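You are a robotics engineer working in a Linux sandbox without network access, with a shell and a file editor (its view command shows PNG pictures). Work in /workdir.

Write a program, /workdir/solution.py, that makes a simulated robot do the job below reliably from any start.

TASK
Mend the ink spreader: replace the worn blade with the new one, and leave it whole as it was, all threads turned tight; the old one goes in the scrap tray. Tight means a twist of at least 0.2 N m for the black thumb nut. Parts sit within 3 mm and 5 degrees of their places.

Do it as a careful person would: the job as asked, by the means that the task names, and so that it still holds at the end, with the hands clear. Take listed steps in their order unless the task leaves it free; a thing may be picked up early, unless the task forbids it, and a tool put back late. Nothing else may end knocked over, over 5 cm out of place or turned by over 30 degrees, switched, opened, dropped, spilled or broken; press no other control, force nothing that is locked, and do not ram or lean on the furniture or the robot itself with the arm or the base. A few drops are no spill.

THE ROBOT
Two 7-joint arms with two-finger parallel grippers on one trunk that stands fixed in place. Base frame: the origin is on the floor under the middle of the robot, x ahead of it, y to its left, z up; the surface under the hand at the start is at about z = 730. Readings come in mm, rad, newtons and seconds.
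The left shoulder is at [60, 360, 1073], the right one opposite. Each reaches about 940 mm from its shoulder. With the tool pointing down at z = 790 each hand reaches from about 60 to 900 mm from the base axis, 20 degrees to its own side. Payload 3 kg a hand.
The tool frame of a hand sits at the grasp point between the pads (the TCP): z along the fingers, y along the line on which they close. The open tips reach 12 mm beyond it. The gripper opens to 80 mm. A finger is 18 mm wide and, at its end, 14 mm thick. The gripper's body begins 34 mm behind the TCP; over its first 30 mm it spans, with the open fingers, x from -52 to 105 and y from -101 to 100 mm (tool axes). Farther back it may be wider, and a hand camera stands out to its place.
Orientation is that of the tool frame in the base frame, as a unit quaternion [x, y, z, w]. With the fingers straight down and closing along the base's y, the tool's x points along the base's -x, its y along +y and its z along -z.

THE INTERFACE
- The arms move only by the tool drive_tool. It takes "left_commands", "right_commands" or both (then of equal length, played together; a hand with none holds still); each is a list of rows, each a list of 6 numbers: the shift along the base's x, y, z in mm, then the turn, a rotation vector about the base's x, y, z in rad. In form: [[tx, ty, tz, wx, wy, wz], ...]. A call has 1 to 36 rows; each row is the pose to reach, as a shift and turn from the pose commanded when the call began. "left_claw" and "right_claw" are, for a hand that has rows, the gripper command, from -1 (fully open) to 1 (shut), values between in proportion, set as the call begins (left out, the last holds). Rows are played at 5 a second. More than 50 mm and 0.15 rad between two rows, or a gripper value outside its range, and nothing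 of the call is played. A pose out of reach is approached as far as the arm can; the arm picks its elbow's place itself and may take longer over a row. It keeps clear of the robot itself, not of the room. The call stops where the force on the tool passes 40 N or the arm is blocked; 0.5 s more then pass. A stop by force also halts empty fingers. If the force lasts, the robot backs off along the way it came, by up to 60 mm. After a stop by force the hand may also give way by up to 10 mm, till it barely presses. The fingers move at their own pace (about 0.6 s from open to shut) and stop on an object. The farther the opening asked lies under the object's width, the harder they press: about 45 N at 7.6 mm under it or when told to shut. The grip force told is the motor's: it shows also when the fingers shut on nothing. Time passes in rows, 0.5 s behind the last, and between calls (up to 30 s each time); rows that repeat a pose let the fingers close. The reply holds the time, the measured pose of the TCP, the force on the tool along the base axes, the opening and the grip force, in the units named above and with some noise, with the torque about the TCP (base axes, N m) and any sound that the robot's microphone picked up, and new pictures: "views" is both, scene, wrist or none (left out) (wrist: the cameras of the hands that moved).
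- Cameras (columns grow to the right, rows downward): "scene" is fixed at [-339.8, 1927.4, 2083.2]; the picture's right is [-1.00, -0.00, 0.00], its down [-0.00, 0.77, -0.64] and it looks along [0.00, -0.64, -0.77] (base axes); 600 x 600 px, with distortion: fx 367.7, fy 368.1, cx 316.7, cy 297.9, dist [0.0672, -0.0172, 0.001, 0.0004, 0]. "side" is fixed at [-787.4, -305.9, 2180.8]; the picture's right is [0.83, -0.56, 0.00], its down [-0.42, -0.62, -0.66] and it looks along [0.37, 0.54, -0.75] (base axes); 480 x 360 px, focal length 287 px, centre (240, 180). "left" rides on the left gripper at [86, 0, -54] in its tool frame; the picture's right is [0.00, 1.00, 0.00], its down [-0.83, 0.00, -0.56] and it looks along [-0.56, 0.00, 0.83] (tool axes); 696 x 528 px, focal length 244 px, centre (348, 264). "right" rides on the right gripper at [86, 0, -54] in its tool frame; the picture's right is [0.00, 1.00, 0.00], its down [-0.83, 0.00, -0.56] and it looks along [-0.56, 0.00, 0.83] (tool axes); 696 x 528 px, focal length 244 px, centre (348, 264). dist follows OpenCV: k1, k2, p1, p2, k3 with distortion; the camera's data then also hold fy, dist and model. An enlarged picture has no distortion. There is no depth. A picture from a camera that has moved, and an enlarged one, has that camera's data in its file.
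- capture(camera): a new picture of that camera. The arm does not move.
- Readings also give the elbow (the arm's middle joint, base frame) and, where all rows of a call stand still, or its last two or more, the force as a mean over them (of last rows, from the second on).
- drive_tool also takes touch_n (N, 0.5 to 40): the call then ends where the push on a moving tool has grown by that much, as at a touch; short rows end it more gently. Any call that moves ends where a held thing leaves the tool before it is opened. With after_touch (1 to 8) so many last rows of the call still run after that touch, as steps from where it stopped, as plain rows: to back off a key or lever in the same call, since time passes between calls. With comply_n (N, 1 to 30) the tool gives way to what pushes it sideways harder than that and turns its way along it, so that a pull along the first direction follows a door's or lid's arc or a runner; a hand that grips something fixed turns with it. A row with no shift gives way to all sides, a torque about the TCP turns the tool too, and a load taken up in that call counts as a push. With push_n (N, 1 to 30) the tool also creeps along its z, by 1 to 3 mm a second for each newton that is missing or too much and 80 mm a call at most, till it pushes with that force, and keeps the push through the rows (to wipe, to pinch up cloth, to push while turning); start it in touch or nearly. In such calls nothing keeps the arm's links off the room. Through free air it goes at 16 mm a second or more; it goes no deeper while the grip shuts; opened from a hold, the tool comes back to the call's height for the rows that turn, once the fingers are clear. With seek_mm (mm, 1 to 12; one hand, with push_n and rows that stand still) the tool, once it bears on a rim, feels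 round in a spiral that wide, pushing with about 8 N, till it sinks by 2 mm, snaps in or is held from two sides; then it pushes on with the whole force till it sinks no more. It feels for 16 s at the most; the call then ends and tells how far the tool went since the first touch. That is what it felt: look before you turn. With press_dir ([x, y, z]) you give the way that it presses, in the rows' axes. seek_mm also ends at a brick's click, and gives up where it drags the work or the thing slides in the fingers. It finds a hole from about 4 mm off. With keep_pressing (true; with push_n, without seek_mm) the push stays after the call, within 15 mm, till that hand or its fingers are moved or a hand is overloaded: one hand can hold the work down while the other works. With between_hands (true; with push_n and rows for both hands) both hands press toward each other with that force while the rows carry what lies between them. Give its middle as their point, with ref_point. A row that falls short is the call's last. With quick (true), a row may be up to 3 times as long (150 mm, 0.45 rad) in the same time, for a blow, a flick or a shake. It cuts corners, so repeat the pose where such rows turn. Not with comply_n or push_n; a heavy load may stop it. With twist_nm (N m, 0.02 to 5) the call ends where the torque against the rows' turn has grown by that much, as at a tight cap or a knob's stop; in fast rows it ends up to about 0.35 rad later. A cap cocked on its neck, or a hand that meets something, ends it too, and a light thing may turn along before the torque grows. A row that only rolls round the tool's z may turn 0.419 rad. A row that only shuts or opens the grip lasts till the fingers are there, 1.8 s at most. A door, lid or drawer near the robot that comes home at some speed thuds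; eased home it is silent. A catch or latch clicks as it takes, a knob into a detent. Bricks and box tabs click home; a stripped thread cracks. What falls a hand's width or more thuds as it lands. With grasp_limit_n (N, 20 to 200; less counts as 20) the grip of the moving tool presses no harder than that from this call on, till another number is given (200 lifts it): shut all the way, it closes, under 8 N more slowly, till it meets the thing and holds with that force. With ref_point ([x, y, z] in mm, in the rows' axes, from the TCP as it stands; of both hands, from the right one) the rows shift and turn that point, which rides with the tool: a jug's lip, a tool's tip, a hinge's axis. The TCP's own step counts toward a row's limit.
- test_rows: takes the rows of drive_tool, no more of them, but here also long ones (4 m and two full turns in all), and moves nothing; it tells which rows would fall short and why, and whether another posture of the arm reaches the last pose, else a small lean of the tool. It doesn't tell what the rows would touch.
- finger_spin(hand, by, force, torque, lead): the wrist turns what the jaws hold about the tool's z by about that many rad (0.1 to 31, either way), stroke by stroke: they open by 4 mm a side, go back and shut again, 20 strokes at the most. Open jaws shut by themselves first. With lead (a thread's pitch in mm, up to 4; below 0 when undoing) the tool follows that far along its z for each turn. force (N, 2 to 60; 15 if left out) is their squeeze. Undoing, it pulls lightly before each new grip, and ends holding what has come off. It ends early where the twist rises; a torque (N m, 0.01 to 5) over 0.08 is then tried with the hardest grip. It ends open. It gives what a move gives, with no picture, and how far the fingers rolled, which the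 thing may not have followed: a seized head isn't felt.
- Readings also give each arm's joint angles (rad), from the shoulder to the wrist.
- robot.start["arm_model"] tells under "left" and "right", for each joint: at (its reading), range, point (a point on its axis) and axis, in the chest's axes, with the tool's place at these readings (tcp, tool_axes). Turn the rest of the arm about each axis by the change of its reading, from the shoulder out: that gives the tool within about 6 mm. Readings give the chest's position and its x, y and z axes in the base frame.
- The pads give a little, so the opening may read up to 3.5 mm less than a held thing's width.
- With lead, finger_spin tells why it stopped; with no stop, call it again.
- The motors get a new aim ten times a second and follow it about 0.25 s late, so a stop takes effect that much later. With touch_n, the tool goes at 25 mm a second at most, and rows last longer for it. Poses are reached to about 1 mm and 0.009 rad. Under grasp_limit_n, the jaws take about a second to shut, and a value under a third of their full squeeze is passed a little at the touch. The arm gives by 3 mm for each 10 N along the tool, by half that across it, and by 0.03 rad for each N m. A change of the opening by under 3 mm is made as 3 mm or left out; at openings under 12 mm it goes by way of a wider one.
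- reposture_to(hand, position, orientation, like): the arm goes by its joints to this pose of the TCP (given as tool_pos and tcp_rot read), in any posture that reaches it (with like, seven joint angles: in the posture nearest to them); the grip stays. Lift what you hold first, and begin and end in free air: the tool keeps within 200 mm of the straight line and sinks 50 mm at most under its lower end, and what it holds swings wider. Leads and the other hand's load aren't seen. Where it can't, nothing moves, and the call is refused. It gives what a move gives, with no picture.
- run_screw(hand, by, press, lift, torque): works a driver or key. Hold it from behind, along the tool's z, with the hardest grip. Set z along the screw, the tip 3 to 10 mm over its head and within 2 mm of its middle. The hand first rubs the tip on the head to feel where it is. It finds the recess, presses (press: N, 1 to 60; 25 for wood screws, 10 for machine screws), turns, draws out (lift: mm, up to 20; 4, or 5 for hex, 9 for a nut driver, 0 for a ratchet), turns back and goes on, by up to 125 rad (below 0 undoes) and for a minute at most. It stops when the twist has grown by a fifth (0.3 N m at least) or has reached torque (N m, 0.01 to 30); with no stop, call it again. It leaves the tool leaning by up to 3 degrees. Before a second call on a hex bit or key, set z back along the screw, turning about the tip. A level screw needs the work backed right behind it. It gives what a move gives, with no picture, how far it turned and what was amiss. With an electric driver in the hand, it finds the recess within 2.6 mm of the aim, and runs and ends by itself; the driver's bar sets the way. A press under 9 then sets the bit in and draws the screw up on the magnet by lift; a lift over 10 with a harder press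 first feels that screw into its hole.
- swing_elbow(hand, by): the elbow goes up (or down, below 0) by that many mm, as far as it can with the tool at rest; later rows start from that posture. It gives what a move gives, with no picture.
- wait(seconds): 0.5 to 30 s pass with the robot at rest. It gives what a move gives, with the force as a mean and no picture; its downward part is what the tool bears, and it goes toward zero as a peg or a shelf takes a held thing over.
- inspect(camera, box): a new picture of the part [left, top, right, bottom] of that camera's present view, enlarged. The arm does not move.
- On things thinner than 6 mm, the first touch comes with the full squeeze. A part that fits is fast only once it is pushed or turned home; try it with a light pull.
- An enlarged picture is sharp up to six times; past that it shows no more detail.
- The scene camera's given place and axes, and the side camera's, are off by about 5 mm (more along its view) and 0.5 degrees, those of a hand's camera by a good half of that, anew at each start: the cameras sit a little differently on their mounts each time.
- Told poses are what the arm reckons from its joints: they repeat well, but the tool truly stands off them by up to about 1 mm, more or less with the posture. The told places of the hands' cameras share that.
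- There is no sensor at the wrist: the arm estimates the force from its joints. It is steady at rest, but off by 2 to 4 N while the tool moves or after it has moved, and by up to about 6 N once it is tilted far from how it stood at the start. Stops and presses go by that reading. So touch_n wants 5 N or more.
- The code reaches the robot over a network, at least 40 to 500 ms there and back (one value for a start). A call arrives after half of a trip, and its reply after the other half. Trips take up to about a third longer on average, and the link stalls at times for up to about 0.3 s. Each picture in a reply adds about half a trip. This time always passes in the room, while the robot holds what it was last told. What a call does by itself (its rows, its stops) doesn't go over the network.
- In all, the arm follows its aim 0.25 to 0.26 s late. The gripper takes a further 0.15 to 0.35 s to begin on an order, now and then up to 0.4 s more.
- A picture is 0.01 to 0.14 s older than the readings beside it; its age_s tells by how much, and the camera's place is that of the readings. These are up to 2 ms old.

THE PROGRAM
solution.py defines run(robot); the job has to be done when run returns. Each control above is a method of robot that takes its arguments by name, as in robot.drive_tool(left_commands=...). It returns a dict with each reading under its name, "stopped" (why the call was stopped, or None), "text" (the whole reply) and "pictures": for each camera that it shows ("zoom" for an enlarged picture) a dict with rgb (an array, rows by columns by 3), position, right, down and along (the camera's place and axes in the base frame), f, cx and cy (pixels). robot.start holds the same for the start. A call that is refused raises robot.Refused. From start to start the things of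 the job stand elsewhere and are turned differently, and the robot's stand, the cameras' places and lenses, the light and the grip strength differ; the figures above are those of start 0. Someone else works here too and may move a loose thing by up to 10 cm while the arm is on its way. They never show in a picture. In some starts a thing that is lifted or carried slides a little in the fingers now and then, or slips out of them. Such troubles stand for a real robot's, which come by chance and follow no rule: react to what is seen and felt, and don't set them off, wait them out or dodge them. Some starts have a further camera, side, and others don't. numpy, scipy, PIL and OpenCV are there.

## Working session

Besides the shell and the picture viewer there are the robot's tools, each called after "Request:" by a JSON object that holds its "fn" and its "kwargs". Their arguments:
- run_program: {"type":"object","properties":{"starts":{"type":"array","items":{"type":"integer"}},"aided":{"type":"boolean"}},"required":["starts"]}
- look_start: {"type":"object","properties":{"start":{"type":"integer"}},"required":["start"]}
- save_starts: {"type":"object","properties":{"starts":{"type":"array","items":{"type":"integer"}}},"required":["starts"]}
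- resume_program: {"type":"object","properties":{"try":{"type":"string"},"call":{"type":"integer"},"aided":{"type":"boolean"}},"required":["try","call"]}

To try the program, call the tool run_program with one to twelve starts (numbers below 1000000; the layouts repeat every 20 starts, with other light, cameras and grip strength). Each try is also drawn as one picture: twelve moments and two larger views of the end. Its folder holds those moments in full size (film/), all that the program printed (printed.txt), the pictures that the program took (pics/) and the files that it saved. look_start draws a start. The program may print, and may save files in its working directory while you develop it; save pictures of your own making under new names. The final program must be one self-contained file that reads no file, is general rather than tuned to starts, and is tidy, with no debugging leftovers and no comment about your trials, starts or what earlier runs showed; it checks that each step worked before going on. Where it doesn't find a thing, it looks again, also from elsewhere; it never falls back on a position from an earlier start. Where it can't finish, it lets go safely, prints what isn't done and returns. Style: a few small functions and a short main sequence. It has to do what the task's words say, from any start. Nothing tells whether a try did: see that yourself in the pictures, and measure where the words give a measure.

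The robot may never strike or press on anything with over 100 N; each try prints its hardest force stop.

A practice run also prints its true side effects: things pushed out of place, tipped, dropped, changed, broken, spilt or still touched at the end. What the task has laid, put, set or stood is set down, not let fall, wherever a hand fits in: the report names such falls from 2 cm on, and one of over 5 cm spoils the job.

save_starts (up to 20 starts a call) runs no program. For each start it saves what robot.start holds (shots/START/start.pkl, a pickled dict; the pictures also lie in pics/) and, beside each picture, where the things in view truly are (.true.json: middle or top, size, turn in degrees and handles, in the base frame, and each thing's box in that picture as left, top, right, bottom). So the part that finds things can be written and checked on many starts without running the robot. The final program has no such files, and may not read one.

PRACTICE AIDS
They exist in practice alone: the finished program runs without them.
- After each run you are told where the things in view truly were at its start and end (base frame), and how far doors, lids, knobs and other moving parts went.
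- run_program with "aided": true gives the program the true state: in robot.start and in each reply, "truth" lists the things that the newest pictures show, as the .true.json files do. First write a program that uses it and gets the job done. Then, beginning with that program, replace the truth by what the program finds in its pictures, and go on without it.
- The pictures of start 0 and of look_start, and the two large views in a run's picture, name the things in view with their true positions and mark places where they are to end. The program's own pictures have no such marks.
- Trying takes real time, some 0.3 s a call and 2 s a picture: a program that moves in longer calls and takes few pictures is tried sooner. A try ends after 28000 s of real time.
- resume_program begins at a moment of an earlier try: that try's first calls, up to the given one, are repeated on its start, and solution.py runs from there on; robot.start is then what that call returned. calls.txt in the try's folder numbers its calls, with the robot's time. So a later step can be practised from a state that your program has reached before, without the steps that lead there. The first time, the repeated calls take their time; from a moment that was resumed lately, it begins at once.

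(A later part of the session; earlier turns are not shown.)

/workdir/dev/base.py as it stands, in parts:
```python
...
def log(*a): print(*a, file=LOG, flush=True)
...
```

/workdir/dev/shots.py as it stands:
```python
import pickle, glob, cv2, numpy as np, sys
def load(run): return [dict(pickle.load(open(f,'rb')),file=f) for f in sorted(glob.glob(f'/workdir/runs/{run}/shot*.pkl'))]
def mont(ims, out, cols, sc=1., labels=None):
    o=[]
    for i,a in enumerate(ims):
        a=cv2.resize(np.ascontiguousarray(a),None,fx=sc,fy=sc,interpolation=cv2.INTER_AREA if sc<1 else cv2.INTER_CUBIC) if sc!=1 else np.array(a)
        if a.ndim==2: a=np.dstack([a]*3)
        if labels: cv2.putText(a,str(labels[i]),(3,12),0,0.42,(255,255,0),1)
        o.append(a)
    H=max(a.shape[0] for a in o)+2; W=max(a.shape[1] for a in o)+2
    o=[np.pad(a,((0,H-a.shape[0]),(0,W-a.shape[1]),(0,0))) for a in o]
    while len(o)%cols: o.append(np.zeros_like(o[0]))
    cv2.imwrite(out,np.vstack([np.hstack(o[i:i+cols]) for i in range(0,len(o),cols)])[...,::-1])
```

View /workdir/pics/a.png

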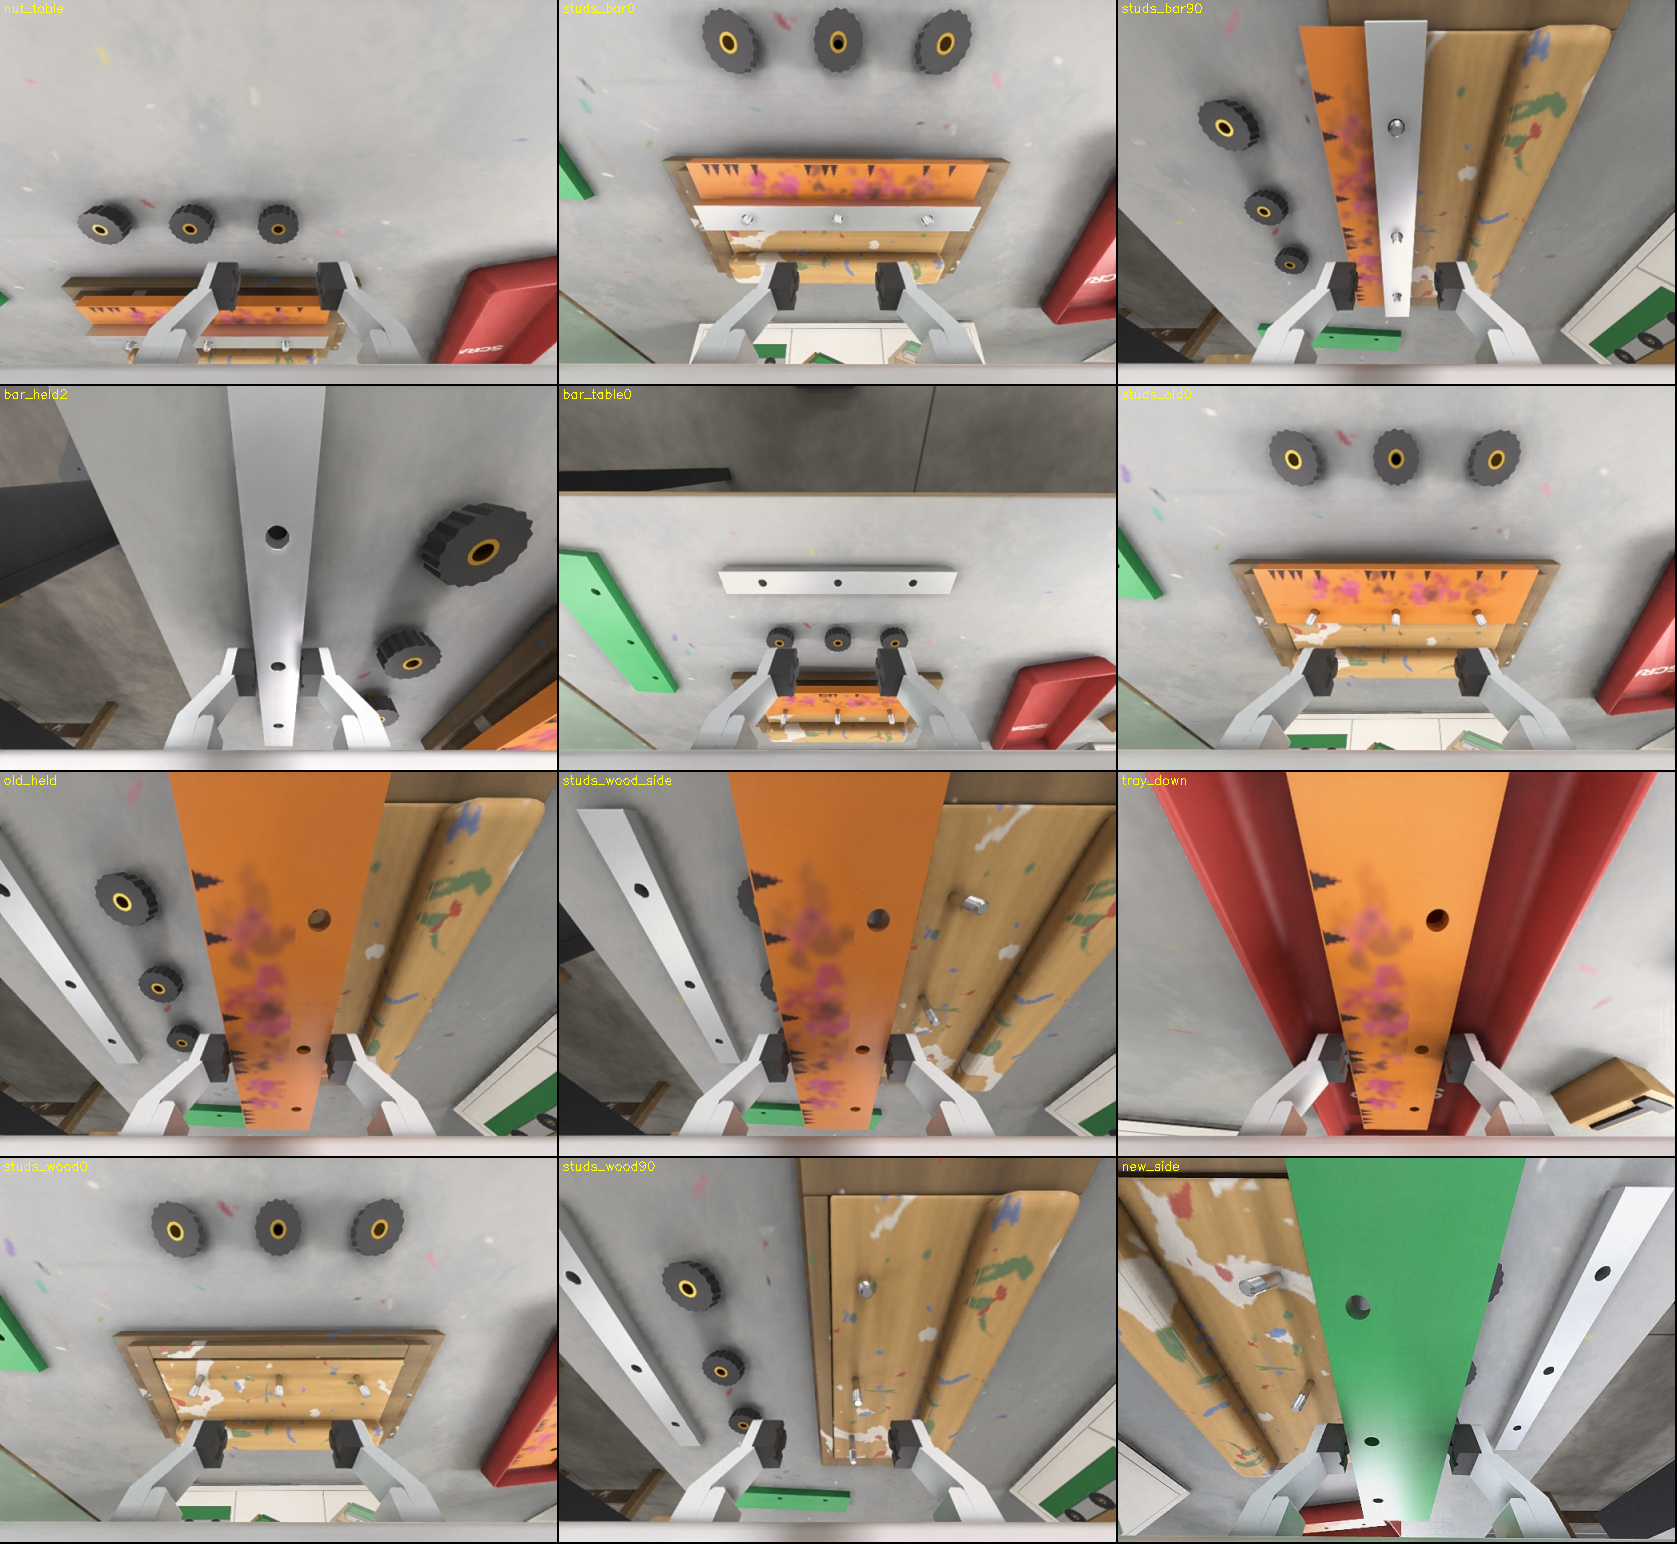

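```bash
cd /workdir; python3 -c "
import sys; sys.path.insert(0,'dev')
from shots import *
P=[];Lb=[]
for r in (2,7,11):
    S=load(f'006_start{r}')
    for w in ['studs_bar90z','studs_wood_sidez','studs_wood0z']:
        P.append([s for s in S if s['tag']==w][-1]); Lb.append(f'{r} {w}')
mont([p['rgb'][:] for p in P],'pics/a.png',3,0.75,Lb)
S=load('006_start2'); mont([s['rgb'] for s in S if s['tag'] in('home','new0','new_hover','new_at','new_held')],'pics/b.png',3,0.5)
for s in S:
    if s['tag'] in ('home','new0','new_hover','new_at','new_held','tray_over','tray_done'): print(s['tag'],s['tool'],[(t['centre'],t['yaw']) for t in s['truth'] if t['name']=='new blade'])
"
```

```text
home [ 470.2 -330.2  999.6] [([594.0, -324.0, 734.0], 180.0)]
home [469.5 330.1 999.8] [([594.0, -324.0, 734.0], 180.0)]
tray_over [822.5 223.9 805.2] [([594.0, -324.0, 734.0], 180.0)]
tray_done [821.8 224.8 830. ] [([594.0, -324.0, 734.0], 180.0)]
new0 [ 593.8 -324.   859.9] [([594.0, -324.0, 734.0], 180.0)]
new_hover [ 594.2 -324.1  800. ] [([594.0, -324.0, 734.0], 180.0)]
new_at [ 593.7 -323.7  744.4] [([538.0, -335.0, 734.0], 180.0)]
new_held [ 593.8 -323.9  804.5] [([536.0, -328.0, 792.0], -177.0)]
```

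View /workdir/pics/a.png

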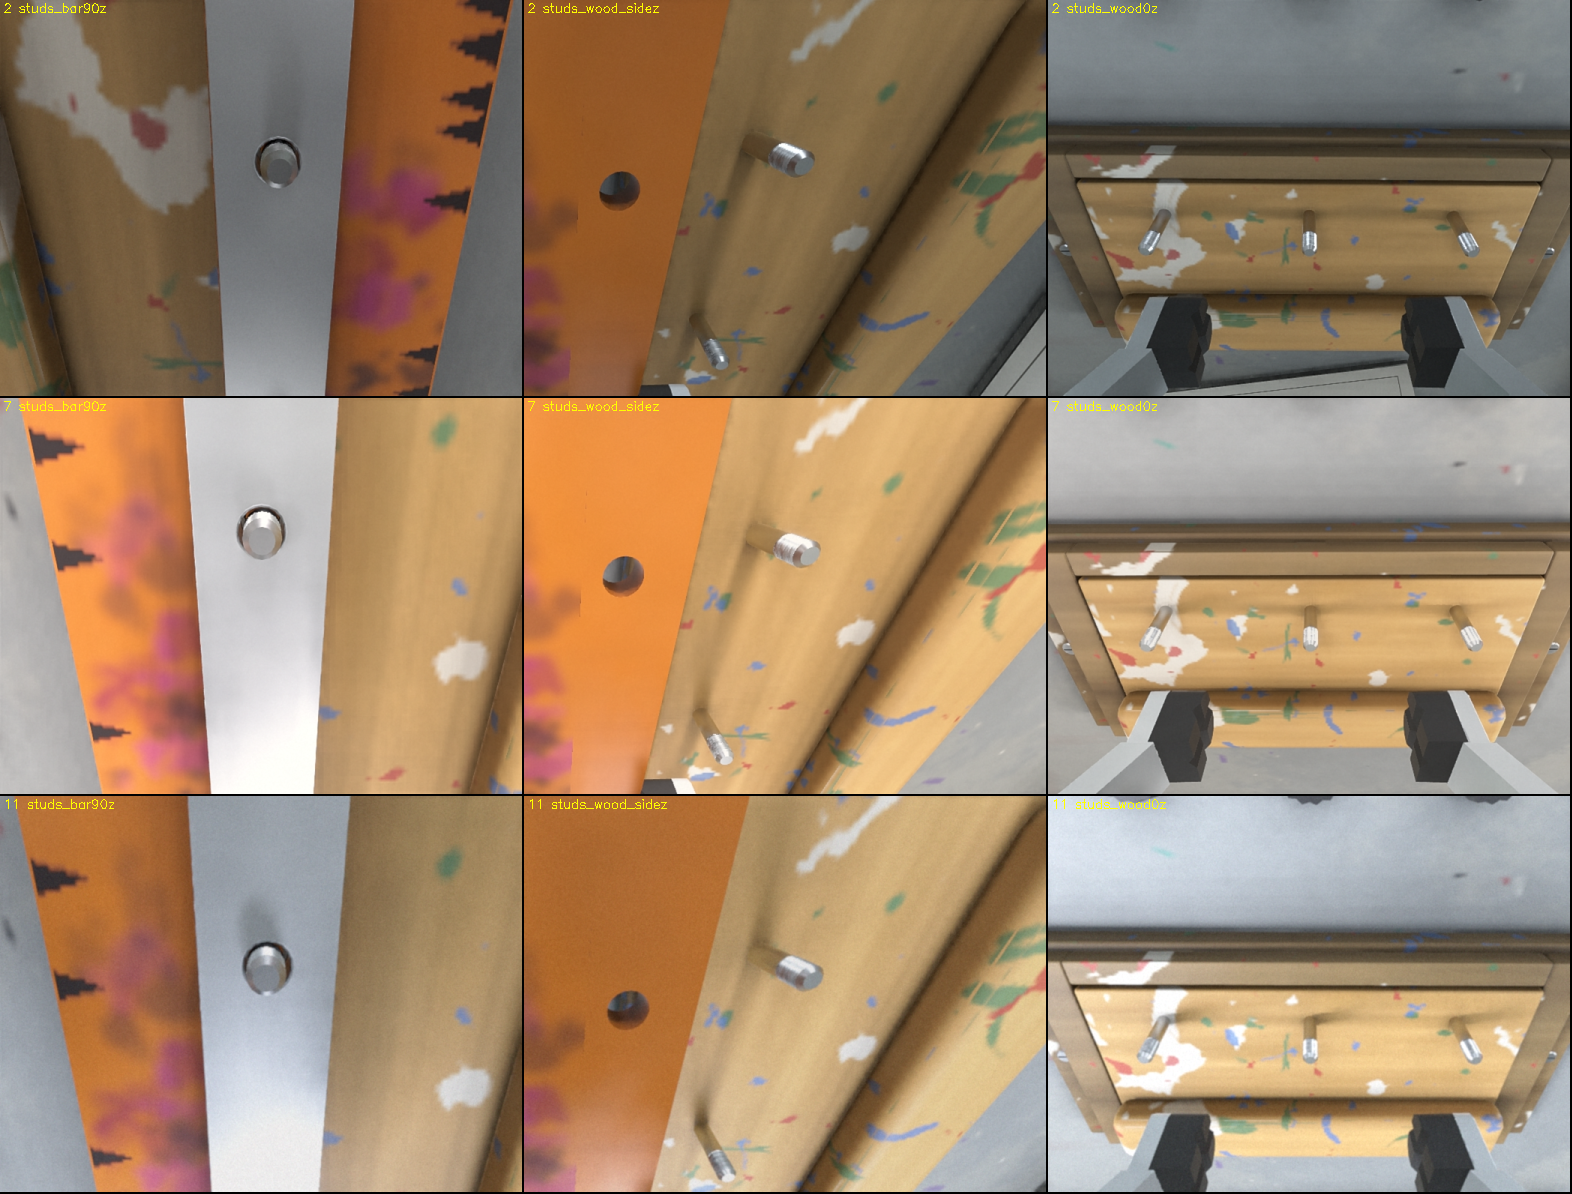

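```bash
cd /workdir; cat > dev/vis0.py <<'EOF'
import numpy as np, cv2
from scipy.spatial.transform import Rotation as Rot
from scipy.optimize import least_squares
class View:
    def __init__(s, pic, fix=np.zeros(6)):
        s.pic = pic; s.rgb = np.asarray(pic['rgb'], np.float32)
        s.f, s.c = pic['f'], np.array([pic['cx'], pic['cy']]); s.mount(fix)
        img = cv2.GaussianBlur(np.log(s.rgb + 20), (0, 0), 0.8)
        s.gx, s.gy = cv2.Sobel(img, -1, 1, 0) / 8, cv2.Sobel(img, -1, 0, 1) / 8
    def mount(s, fix):
        axes = np.array([s.pic['right'], s.pic['down'], s.pic['along']], float)
        s.eye = s.pic['position'] + fix[:3] @ axes
        s.axes = Rot.from_rotvec(fix[3:]).as_matrix() @ axes
        return s
    def project(s, P):
        q = (P - s.eye) @ s.axes.T
        return s.f * q[..., :2] / np.maximum(q[..., 2:], 1) + s.c - 0.5
    def sample(s, img, P):
        return cv2.remap(img, s.project(P).astype(np.float32), None, cv2.INTER_LINEAR)
    def top(s, c, half, res):
        g = np.arange(-half, half + 1e-6, res)
        P = c + np.stack(np.meshgrid(g, g, [0], indexing='ij'), -1)[:, :, 0]
        return s.sample(s.rgb, P)
def circle(c, r, n=32):
    a = np.arange(n) * 2 * np.pi / n
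    d = np.c_[np.cos(a), np.sin(a), 0 * a]
    return np.stack([c + r * d, np.cross([0, 0, 1], d)], 1)
def score(v, outline, shifts):
    P, T = outline[:, 0], outline[:, 1]
    t = v.project(P + 0.1 * T) - v.project(P); t /= np.linalg.norm(t, axis=1, keepdims=True)
    Q = P + shifts[:, None]
    gx, gy = v.sample(v.gx, Q), v.sample(v.gy, Q)
    tx, ty = t[:, :1], t[:, 1:]
    g = np.maximum(np.linalg.norm(gx * ty - gy * tx, axis=-1) - np.linalg.norm(gx * tx + gy * ty, axis=-1), 0)
    return (g / (g + 0.1)).mean(1)
def match(v, outline, span):
    best = np.zeros(3)
    for half, step in ((span, 0.3), (0.35, 0.035)):
        g = np.arange(-half, half + 1e-6, step)
        sh = best + np.stack(np.meshgrid(g, g, [0], indexing='ij'), -1).reshape(-1, 3)
        sc = score(v, outline, sh); best = sh[sc.argmax()]
    return best, sc.max()
EOF
cat > dev/t1.py <<'EOF'
import sys; sys.path.insert(0,'dev')
from shots import *; from vis0 import *
np.set_printoptions(suppress=True, precision=2, linewidth=200)
FIX={}
for r in (2,4,7,9,11,13,16,17):
    S=load(f'006_start{r}')
    nuts=np.array(sorted([t['centre'] for t in S[0]['truth']+S[1]['truth'] if t['name']=='black thumb nut'],key=lambda p:p[1])); c=np.array([nuts[0,0],(nuts[:,1].min()+nuts[:,1].max())/2,787.8])
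    for side in ('left','right'):
        M=np.array([Rot.from_quat(s['quat']).inv().apply(s['position']-s['tool']) for s in S if s['side']==side])
        V=[View(s) for s in S if s['tag']=='cal' and s['side']==side]
        obs=[];scs=[]
        for v in V:
            o=[]
            for k in (-1,0,1):
                p=c+[0,65*k,0]
                d,sc=match(v,np.concatenate([circle(p,4.7),circle(p,3.1)]),9); o.append(v.project(p+d)); scs.append(sc)
            obs.append(o)
        obs=np.array(obs)
        def res(x):
            P=c+[x[6],x[7],0]+np.outer([-65,0,65],[np.sin(x[8]),np.cos(x[8]),0])
            return np.r_[np.concatenate([(v.mount(x[:6]).project(P)-o).ravel() for v,o in zip(V,obs)])/0.3, x[:3]/3, x[3:6]/0.005]
        s=least_squares(res,np.zeros(9),x_scale=[1,1,1,.01,.01,.01,1,1,.01]); x=s.x; FIX[r,side]=x[:6]
        e=s.fun[:-6]*0.3
        print(r,side,'mount',M.mean(0),M.std(0),'fix',x[:3],np.degrees(x[3:6]),'sq',x[6:8],round(np.degrees(x[8]),2),'rms %.2f max %.2f'%(e.std(),abs(e).max()),'sc %.2f'%min(scs))
pickle.dump(FIX,open('dev/fix.pkl','wb'))
EOF
python3 dev/t1.py
```

```text
2 left mount [ 86.08  -0.35 -54.2 ] [0.59 0.48 0.14] fix [ 0.61  1.36 -1.5 ] [ 0.1  -0.09 -0.05] sq [-0.35 -0.47] 0.25 rms 0.13 max 0.24 sc 0.78
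2 right mount [ 86.57   0.08 -54.75] [0.41 0.43 0.15] fix [-1.49  1.34 -3.31] [ 0.16 -0.02 -0.02] sq [-1.33  1.45] -0.16 rms 0.17 max 0.37 sc 0.74
4 left mount [ 85.91   0.54 -54.23] [0.52 0.67 0.17] fix [1.64 1.05 3.45] [-0.13 -0.12 -0.02] sq [0.25 1.29] -0.3 rms 0.32 max 0.71 sc 0.75
4 right mount [ 85.95  -0.01 -54.91] [0.63 0.48 0.27] fix [-0.34  1.12  1.92] [-0.15  0.07  0.03] sq [ 1.33 -0.41] 0.16 rms 0.34 max 0.72 sc 0.61
7 left mount [ 86.47   0.44 -54.19] [0.51 0.63 0.2 ] fix [ 0.26  2.39 -0.81] [0.04 0.1  0.07] sq [-0.26  0.78] -0.06 rms 0.08 max 0.17 sc 0.73
7 right mount [ 86.13  -0.07 -54.77] [0.49 0.44 0.16] fix [-0.91  0.82  4.09] [0.42 0.27 0.18] sq [ 1.17 -0.35] 0.04 rms 0.20 max 0.52 sc 0.70
9 left mount [ 86.29  -0.42 -54.21] [0.53 0.53 0.14] fix [-0.7  -0.27  3.11] [-0.29 -0.19 -0.14] sq [ 0.58 -0.23] 0.24 rms 0.15 max 0.33 sc 0.76
9 right mount [ 86.47  -0.07 -54.77] [0.46 0.53 0.07] fix [ 0.81 -1.14  2.92] [ 0.19 -0.3  -0.16] sq [-0.82  0.56] -0.08 rms 0.20 max 0.40 sc 0.75
11 left mount [ 86.07  -0.48 -54.22] [0.58 0.47 0.19] fix [-0.84 -3.73  0.31] [ 0.09 -0.06 -0.04] sq [-0.94 -1.63] 0.06 rms 0.19 max 0.40 sc 0.55
11 right mount [ 86.44  -0.14 -54.82] [0.36 0.54 0.19] fix [ 1.5  -0.64 -5.24] [0.02 0.02 0.04] sq [-0.95  0.1 ] 0.12 rms 0.07 max 0.17 sc 0.64
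13 left mount [ 86.53   0.28 -54.27] [0.77 0.84 0.22] fix [ 0.61 -1.56  5.37] [0.59 0.06 0.05] sq [-0.78  0.86] 0.03 rms 0.17 max 0.43 sc 0.70
13 right mount [ 86.23   0.41 -54.94] [0.45 0.66 0.13] fix [-1.2  -0.17  0.03] [-0.04  0.04 -0.01] sq [0.16 1.3 ] -0.2 rms 0.15 max 0.34 sc 0.74
16 left mount [ 86.32   0.46 -54.21] [0.5  0.44 0.16] fix [-1.95 -2.39  5.48] [0.08 0.08 0.03] sq [-0.35  0.82] 0.01 rms 0.24 max 0.56 sc 0.71
16 right mount [ 85.95   0.13 -54.76] [0.43 0.42 0.15] fix [-1.82 -0.74  1.96] [ 0.24 -0.17 -0.16] sq [0.84 0.3 ] 0.0 rms 0.12 max 0.28 sc 0.70
17 left mount [ 85.93  -0.32 -54.28] [0.47 0.69 0.16] fix [-3.01 -1.99 -3.01] [ 0.06 -0.04 -0.08] sq [ 0.05 -1.12] 0.09 rms 0.13 max 0.27 sc 0.68
17 right mount [ 86.33  -0.23 -54.87] [0.36 0.53 0.13] fix [ 0.64  1.61 -3.92] [-0.19  0.13  0.1 ] sq [-0.66  0.06] -0.22 rms 0.10 max 0.19 sc 0.72
```

```bash
cd /workdir; cat > dev/t2.py <<'EOF'
import sys; sys.path.insert(0,'dev')
from shots import *; from vis0 import *
np.set_printoptions(suppress=True, precision=2, linewidth=200)
for r in (2,7,11):
    S=load(f'006_start{r}')
    for side in ('left','right'):
        SS=[s for s in S if s['side']==side]
        A=np.concatenate([np.c_[Rot.from_quat(s['quat']).as_matrix(),np.eye(3)] for s in SS]); b=np.concatenate([s['position']-s['tool'] for s in SS])
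        A=A[:,:5]; x=np.linalg.lstsq(A,b,rcond=None)[0]; e=(A@x-b).reshape(-1,3)
        Rm=Rot.from_matrix([Rot.from_quat(s['quat']).inv().as_matrix()@np.array([s['right'],s['down'],s['along']]).T for s in SS])
        print(r,side,x,e.std(0),np.degrees((Rm*Rm.mean().inv()).as_rotvec()).std(0), Rm.mean().as_matrix().T.ravel().round(4).tolist())
        if r==7 and side=='left':
            for s in SS[:14]: print('    ',s['tag'],s['tool'],s['position']-s['tool']-Rot.from_quat(s['quat']).apply([86,0,-54.3]))
EOF
python3 dev/t2.py
```

```text
2 left [ 86.25   0.12 -54.2   -0.21  -0.85] [0.17 0.19 0.14] [0.04 0.03 0.05] [-0.0004, 1.0, 0.0002, -0.8268, -0.0002, -0.5625, -0.5625, -0.0004, 0.8268]
2 right [ 86.23  -0.04 -54.75  -0.63   0.03] [0.19 0.2  0.15] [0.04 0.06 0.05] [-0.0, 1.0, 0.0, -0.8267, -0.0, -0.5627, -0.5627, -0.0, 0.8267]
7 left [ 86.13   0.02 -54.19  -0.25   0.89] [0.19 0.22 0.2 ] [0.06 0.05 0.06] [0.0011, 1.0, 0.0001, -0.8272, 0.001, -0.562, -0.562, 0.0005, 0.8272]
     home [ 469.5  330.5 1000.2] [-0.2   0.43 -0.2 ]
     over [621.3  39.1 930. ] [-0.5   1.14 -0.1 ]
     cal [681.3  40.5 834.4] [-0.5   0.89  0.2 ]
     cal [681.   39.5 850.7] [-0.3   0.76 -0.2 ]
     cal [680.7  40.2 834.6] [-0.22  1.22  0.02]
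     cal [681.3  40.1 850.1] [ 0.15  0.96 -0.13]
     nut_hover [681.2 -24.6 834.9] [-0.5   0.84 -0.6 ]
     nut_at [681.  -25.7 789.6] [-0.3   1.14 -0.  ]
     nut_held [679.9 -24.6 820.6] [-0.43  1.04  0.79]
     nut_down [580.8 -20.1 747.8] [-0.5   0.74 -0.2 ]
     nut_table [581.6 -19.8 789.9] [-0.8   1.04 -0.3 ]
     nut_hover [682.   39.8 834.4] [-0.52  0.72 -0.14]
     nut_at [681.2  39.8 789.5] [-0.58  0.86 -0.06]
     nut_held [680.1  41.5 820.2] [ 0.06  0.52 -0.03]
7 right [ 86.21  -0.   -54.77   0.57   0.31] [0.07 0.15 0.16] [0.04 0.07 0.04] [0.0009, 1.0, -0.0002, -0.827, 0.0006, -0.5622, -0.5622, 0.0007, 0.827]
11 left [ 86.2    0.01 -54.22  -0.13  -0.86] [0.21 0.16 0.19] [0.05 0.05 0.06] [0.0011, 1.0, 0.0004, -0.8271, 0.0011, -0.5621, -0.5621, 0.0003, 0.8271]
11 right [ 86.15  -0.05 -54.82  -0.66  -0.01] [0.17 0.22 0.19] [0.05 0.05 0.04] [0.0006, 1.0, -0.0, -0.8268, 0.0005, -0.5625, -0.5625, 0.0004, 0.8268]
```

```bash
cd /workdir; python3 - <<'EOF'
s=open('dev/vis0.py').read()
s=s.replace("s.eye = s.pic['position'] + fix[:3] @ axes","s.eye = s.pic['tool'] + (fix[:3] + [0, -40.6, -93.6]) @ axes")
open('dev/vis0.py','w').write(s)
EOF
python3 dev/t1.py | sed 's/mount.*fix/fix/'
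cat > dev/t3.py <<'EOF'
import sys; sys.path.insert(0,'dev')
from shots import *; from vis0 import *
np.set_printoptions(suppress=True, precision=2, linewidth=200)
FIX=pickle.load(open('dev/fix.pkl','rb'))
# radii
for r in (2,7,11):
    S=load(f'006_start{r}')
    for s in S:
        v=View(s,FIX[r,s['side']])
        if s['tag']=='nut_at':
            p=np.r_[s['tool'][:2],787.8]; d,_=match(v,np.concatenate([circle(p,4.7),circle(p,3.1)]),3)
            rr=np.arange(2,7,.05); sc=np.array([score(v,circle(p+d,q),np.zeros((1,3)))[0] for q in rr]); print(r,'ring',d,[round(rr[i],2) for i in range(1,len(rr)-1) if sc[i]>sc[i-1] and sc[i]>sc[i+1] and sc[i]>.4])
        for tag,z in (('bar_table90',740),('new_hover',739)):
          if s['tag']==tag:
            ax=Rot.from_quat(s['quat']).as_matrix(); o=[]
            for k in (1,0):
                best=None
                for side in ((0,) if 'bar' in tag else (13,-13)):
                    p=np.r_[s['tool'][:2],z]+65*k*ax[:,0]+side*ax[:,1]; d,sc=match(v,circle(p,3.4),3)
                    if best is None or sc>best[0]: best=sc,p+d,d
                rr=np.arange(2,7,.05); sc=np.array([score(v,circle(best[1],q),np.zeros((1,3)))[0] for q in rr]); o.append(best[1])
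                print(r,tag,best[2],rr[sc.argmax()].round(2),sc.max().round(2))
            print('   spacing',np.linalg.norm(o[0]-o[1]).round(2))
EOF
python3 dev/t3.py
```

```text
2 left fix [ 0.56  0.91 -1.05] [ 0.19 -0.13 -0.08] sq [-0.11  0.37] 0.3 rms 0.08 max 0.22 sc 0.78
2 right fix [-1.41  1.76 -3.68] [0.04 0.05 0.02] sq [-0.88  1.46] -0.2 rms 0.13 max 0.28 sc 0.74
4 left fix [1.32 0.77 3.73] [-0.09 -0.2  -0.09] sq [-0.04  0.36] -0.22 rms 0.22 max 0.52 sc 0.75
4 right fix [-0.61  1.04  1.57] [-0.09 -0.01 -0.02] sq [ 0.43 -0.49] 0.17 rms 0.19 max 0.58 sc 0.60
7 left fix [ 0.41  2.29 -0.69] [-0.01  0.11  0.09] sq [-0.1  -0.13] -0.09 rms 0.13 max 0.31 sc 0.73
7 right fix [-0.85  0.66  3.94] [0.52 0.25 0.17] sq [ 0.71 -0.78] 0.03 rms 0.21 max 0.61 sc 0.70
9 left fix [-0.59 -0.33  3.29] [-0.4  -0.11 -0.09] sq [0.71 0.58] 0.19 rms 0.10 max 0.19 sc 0.76
9 right fix [ 1.23 -1.31  2.75] [ 0.27 -0.17 -0.07] sq [-0.19  0.54] -0.17 rms 0.16 max 0.34 sc 0.75
11 left fix [-0.76 -4.22  0.88] [ 0.19 -0.08 -0.05] sq [-0.71 -0.67] 0.1 rms 0.24 max 0.46 sc 0.55
11 right fix [ 1.57 -0.57 -5.34] [0.   0.06 0.08] sq [-0.19  0.2 ] 0.08 rms 0.08 max 0.19 sc 0.64
13 left fix [ 0.79 -1.22  5.42] [0.44 0.11 0.08] sq [0.18 0.23] -0.02 rms 0.11 max 0.42 sc 0.70
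13 right fix [-1.37 -0.38 -0.22] [ 0.12  0.01 -0.02] sq [-0.03  0.35] -0.23 rms 0.22 max 0.45 sc 0.74
16 left fix [-1.94 -2.71  5.82] [ 0.13  0.01 -0.02] sq [0.05 0.06] 0.07 rms 0.14 max 0.35 sc 0.71
16 right fix [-1.6  -0.6   1.75] [ 0.22 -0.14 -0.16] sq [ 0.19 -0.01] 0.01 rms 0.14 max 0.35 sc 0.70
17 left fix [-2.62 -2.1  -2.68] [0.08 0.1  0.04] sq [-0.14 -0.2 ] -0.04 rms 0.20 max 0.44 sc 0.67
17 right fix [ 0.77  1.94 -4.04] [-0.23  0.19  0.14] sq [-0.16  0.61] -0.25 rms 0.14 max 0.29 sc 0.72
2 ring [-0.74  2.06  0.  ] [np.float64(2.95), np.float64(4.8)]
2 ring [-2.03  1.97  0.  ] [np.float64(2.85), np.float64(4.8)]
2 ring [-1.7   1.16  0.  ] [np.float64(2.85), np.float64(4.75)]
2 bar_table90 [0.9  2.56 0.  ] 3.5 0.86
2 bar_table90 [1.04 2.29 0.  ] 3.4 0.89
   spacing 64.74
2 new_hover [-1.03  1.99  0.  ] 3.4 0.85
2 new_hover [-1.34  1.5   0.  ] 3.3 0.87
   spacing 64.68
7 ring [0.23 0.44 0.  ] [np.float64(2.85), np.float64(4.8)]
7 ring [-0.14  0.67  0.  ] [np.float64(2.95), np.float64(4.8)]
7 ring [-0.2  0.7  0. ] [np.float64(2.9), np.float64(4.75)]
7 bar_table90 [-0.    0.46  0.  ] 3.45 0.86
7 bar_table90 [0.26 0.7  0.  ] 3.4 0.88
   spacing 64.76
7 new_hover [-0.57 -0.87  0.  ] 3.6 0.86
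7 new_hover [-0.41 -0.71  0.  ] 3.4 0.89
   spacing 64.86
11 ring [-1.1  -0.34  0.  ] [np.float64(2.65), np.float64(4.85)]
11 ring [-0.94  0.26  0.  ] [np.float64(2.7), np.float64(4.85)]
11 ring [-0.46 -0.04  0.  ] [np.float64(2.65), np.float64(4.9)]
11 bar_table90 [0.63 0.63 0.  ] 3.35 0.84
11 bar_table90 [0.4 1.  0. ] 3.25 0.81
   spacing 64.63
11 new_hover [-0.23  0.53  0.  ] 3.35 0.87
11 new_hover [-0.23  0.9   0.  ] 3.05 0.9
   spacing 64.67
```

```bash
cd /workdir; cat >> dev/vis0.py <<'EOF'
def stud(tip, eye, length):
    side = np.cross(eye - tip, [0, 0, 1]); side /= np.linalg.norm(side)
    flanks = [[tip + [0, 0, -z] + k * 3.0 * side, [0, 0, 1]] for z in np.linspace(1.2, length, 8) for k in (-1, 1)]
    return np.concatenate([circle(tip, 1.85, 20), circle(tip - [0, 0, 1.2], 3.0, 28), flanks])
EOF
cat > dev/t4.py <<'EOF'
import sys; sys.path.insert(0,'dev')
from shots import *; from vis0 import *
np.set_printoptions(suppress=True, precision=2, linewidth=200)
FIX=pickle.load(open('dev/fix.pkl','rb'))
ims=[];lb=[]
for r,c in ((2,(681,-60)),(7,(681,40)),(11,(681,40))):
    for s in load(f'006_start{r}'):
        if not s['tag'].startswith('studs') and s['tag']!='new_side': continue
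        v=View(s,FIX[r,s['side']]); o=[]
        for k in (-1,0,1):
            p=np.array([c[0],c[1]+65*k,779.]); uv=v.project(p)
            if not (20<uv[0]<676 and 20<uv[1]<508): o.append('-'); continue
            L=6 if 'bar' in s['tag'] else 10
            ol=stud(p,v.eye,L)
            d,sc=match(v,ol,4); o.append(f'{d[:2]} {sc:.2f}')
            if r==11 or s['tag'].endswith('z'):
                im=v.top(p+d,7,0.1).clip(0,255).astype(np.uint8).copy()
                for q in ol[:,0]+d:
                    w=v.eye+(q-v.eye)*(779-v.eye[2])/(q[2]-v.eye[2])-(p+d)
                    cv2.circle(im,(int(round(70+w[1]*10)),int(round(70+w[0]*10))),0,(0,255,0),1)
                ims.append(im); lb.append(f"{r}{s['tag'][5:]}")
        print(r,s['side'][0],s['tag'].ljust(17),*[x.ljust(20) for x in o])
mont(ims,'pics/a.png',10,1,lb)
EOF
python3 dev/t4.py
```

```text
2 r studs_bar0        [-3.65  4.15] 0.34   [-4.31  1.77] 0.40   [-1.83  0.76] 0.25  
2 r studs_bar90       [-0.67 -0.07] 0.51   [-0.6  -2.22] 0.42   [-2.2  -0.86] 0.41  
2 r studs_bar90z      [-1.34  0.5 ] 0.45   -                    -                   
2 l studs_old0        [-0.77  0.99] 0.42   [0.06 0.6 ] 0.43     [-2.84 -1.04] 0.42  
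2 l studs_old90       [ 0.43 -1.04] 0.52   [0.43 0.39] 0.57     [0.73 0.53] 0.49    
2 l studs_wood_side   [-1.53 -4.35] 0.12   [-0.37  0.6 ] 0.41   [-0.03  0.46] 0.41  
2 l studs_wood_sidez  -                    [-0.37  0.73] 0.41   [-0.14  0.43] 0.47  
2 l studs_wood0       [-1.3  0.5] 0.36     [-0.6  0.5] 0.41     [-2.91 -1.27] 0.39  
2 l studs_wood0z      [-0.63  0.57] 0.36   [-0.56  0.27] 0.41   [-0.14 -0.03] 0.41  
2 l studs_wood90      [-0.17  0.73] 0.54   [0.36 0.69] 0.49     [-0.54  1.73] 0.40  
2 r new_side          [-0.77  1.13] 0.43   [-0.9   1.17] 0.34   [-2.94  3.  ] 0.07  
7 l studs_bar0        [-3.63  2.23] 0.34   [-4.21  0.76] 0.37   [-2.84 -1.94] 0.32  
7 l studs_bar90       [0.23 2.19] 0.37     [0.46 1.73] 0.30     [0.5  2.97] 0.50    
7 l studs_bar90z      -                    -                    [0.09 1.06] 0.46    
7 l studs_old0        [-2.57  2.63] 0.40   [-0.4   0.73] 0.42   [-2.91 -0.84] 0.39  
7 l studs_old90       [0.3  0.73] 0.47     [0.16 0.94] 0.50     [0.16 1.13] 0.47    
7 l studs_wood_side   [-1.6  2.9] 0.09     [-0.14  0.87] 0.40   [0.09 0.8 ] 0.40    
7 l studs_wood_sidez  -                    [0.07 0.99] 0.40     [0.04 0.87] 0.46    
7 l studs_wood0       [-3.28  2.4 ] 0.32   [-0.7   0.13] 0.35   [-0.97  0.  ] 0.33  
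7 l studs_wood0z      [-0.54  0.53] 0.32   [-0.58  0.46] 0.39   [-0.54  0.25] 0.36  
7 l studs_wood90      [0.39 0.53] 0.49     [0.6  0.66] 0.44     [-0.81  2.1 ] 0.38  
7 r new_side          [0.57 0.07] 0.48     [1.1  0.43] 0.38     [-1.2 -1. ] 0.08    
11 l studs_bar0        [-1.    0.46] 0.31   [-3.7   1.52] 0.31   [-3.  -2.1] 0.38    
11 l studs_bar90       [0.23 1.87] 0.30     [1.43 3.02] 0.21     [-0.03  1.43] 0.42  
11 l studs_bar90z      -                    -                    [0.39 1.5 ] 0.41    
11 l studs_old0        [-1.64  0.5 ] 0.30   [-1.16  0.04] 0.35   [-0.74 -0.33] 0.38  
11 l studs_old90       [-0.37  3.27] 0.33   [-0.26  0.66] 0.32   [-2.24  3.9 ] 0.47  
11 l studs_wood_side   [1.73 2.7 ] 0.07     [-0.74  0.99] 0.37   [-1.    0.46] 0.38  
11 l studs_wood_sidez  -                    -                    [-0.97  0.5 ] 0.39  
11 l studs_wood0       [-2.94  2.14] 0.30   [-0.63 -0.14] 0.33   [-0.74 -0.17] 0.34  
11 l studs_wood0z      [-1.    0.53] 0.36   [-0.83 -0.03] 0.40   [-0.84 -0.61] 0.37  
11 l studs_wood90      [-0.07 -0.24] 0.26   [-0.17  0.73] 0.24   [-0.44  0.34] 0.30  
11 r new_side          [-0.44  0.46] 0.48   [-0.4   0.27] 0.35   [-4.35  1.7 ] 0.12  
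```

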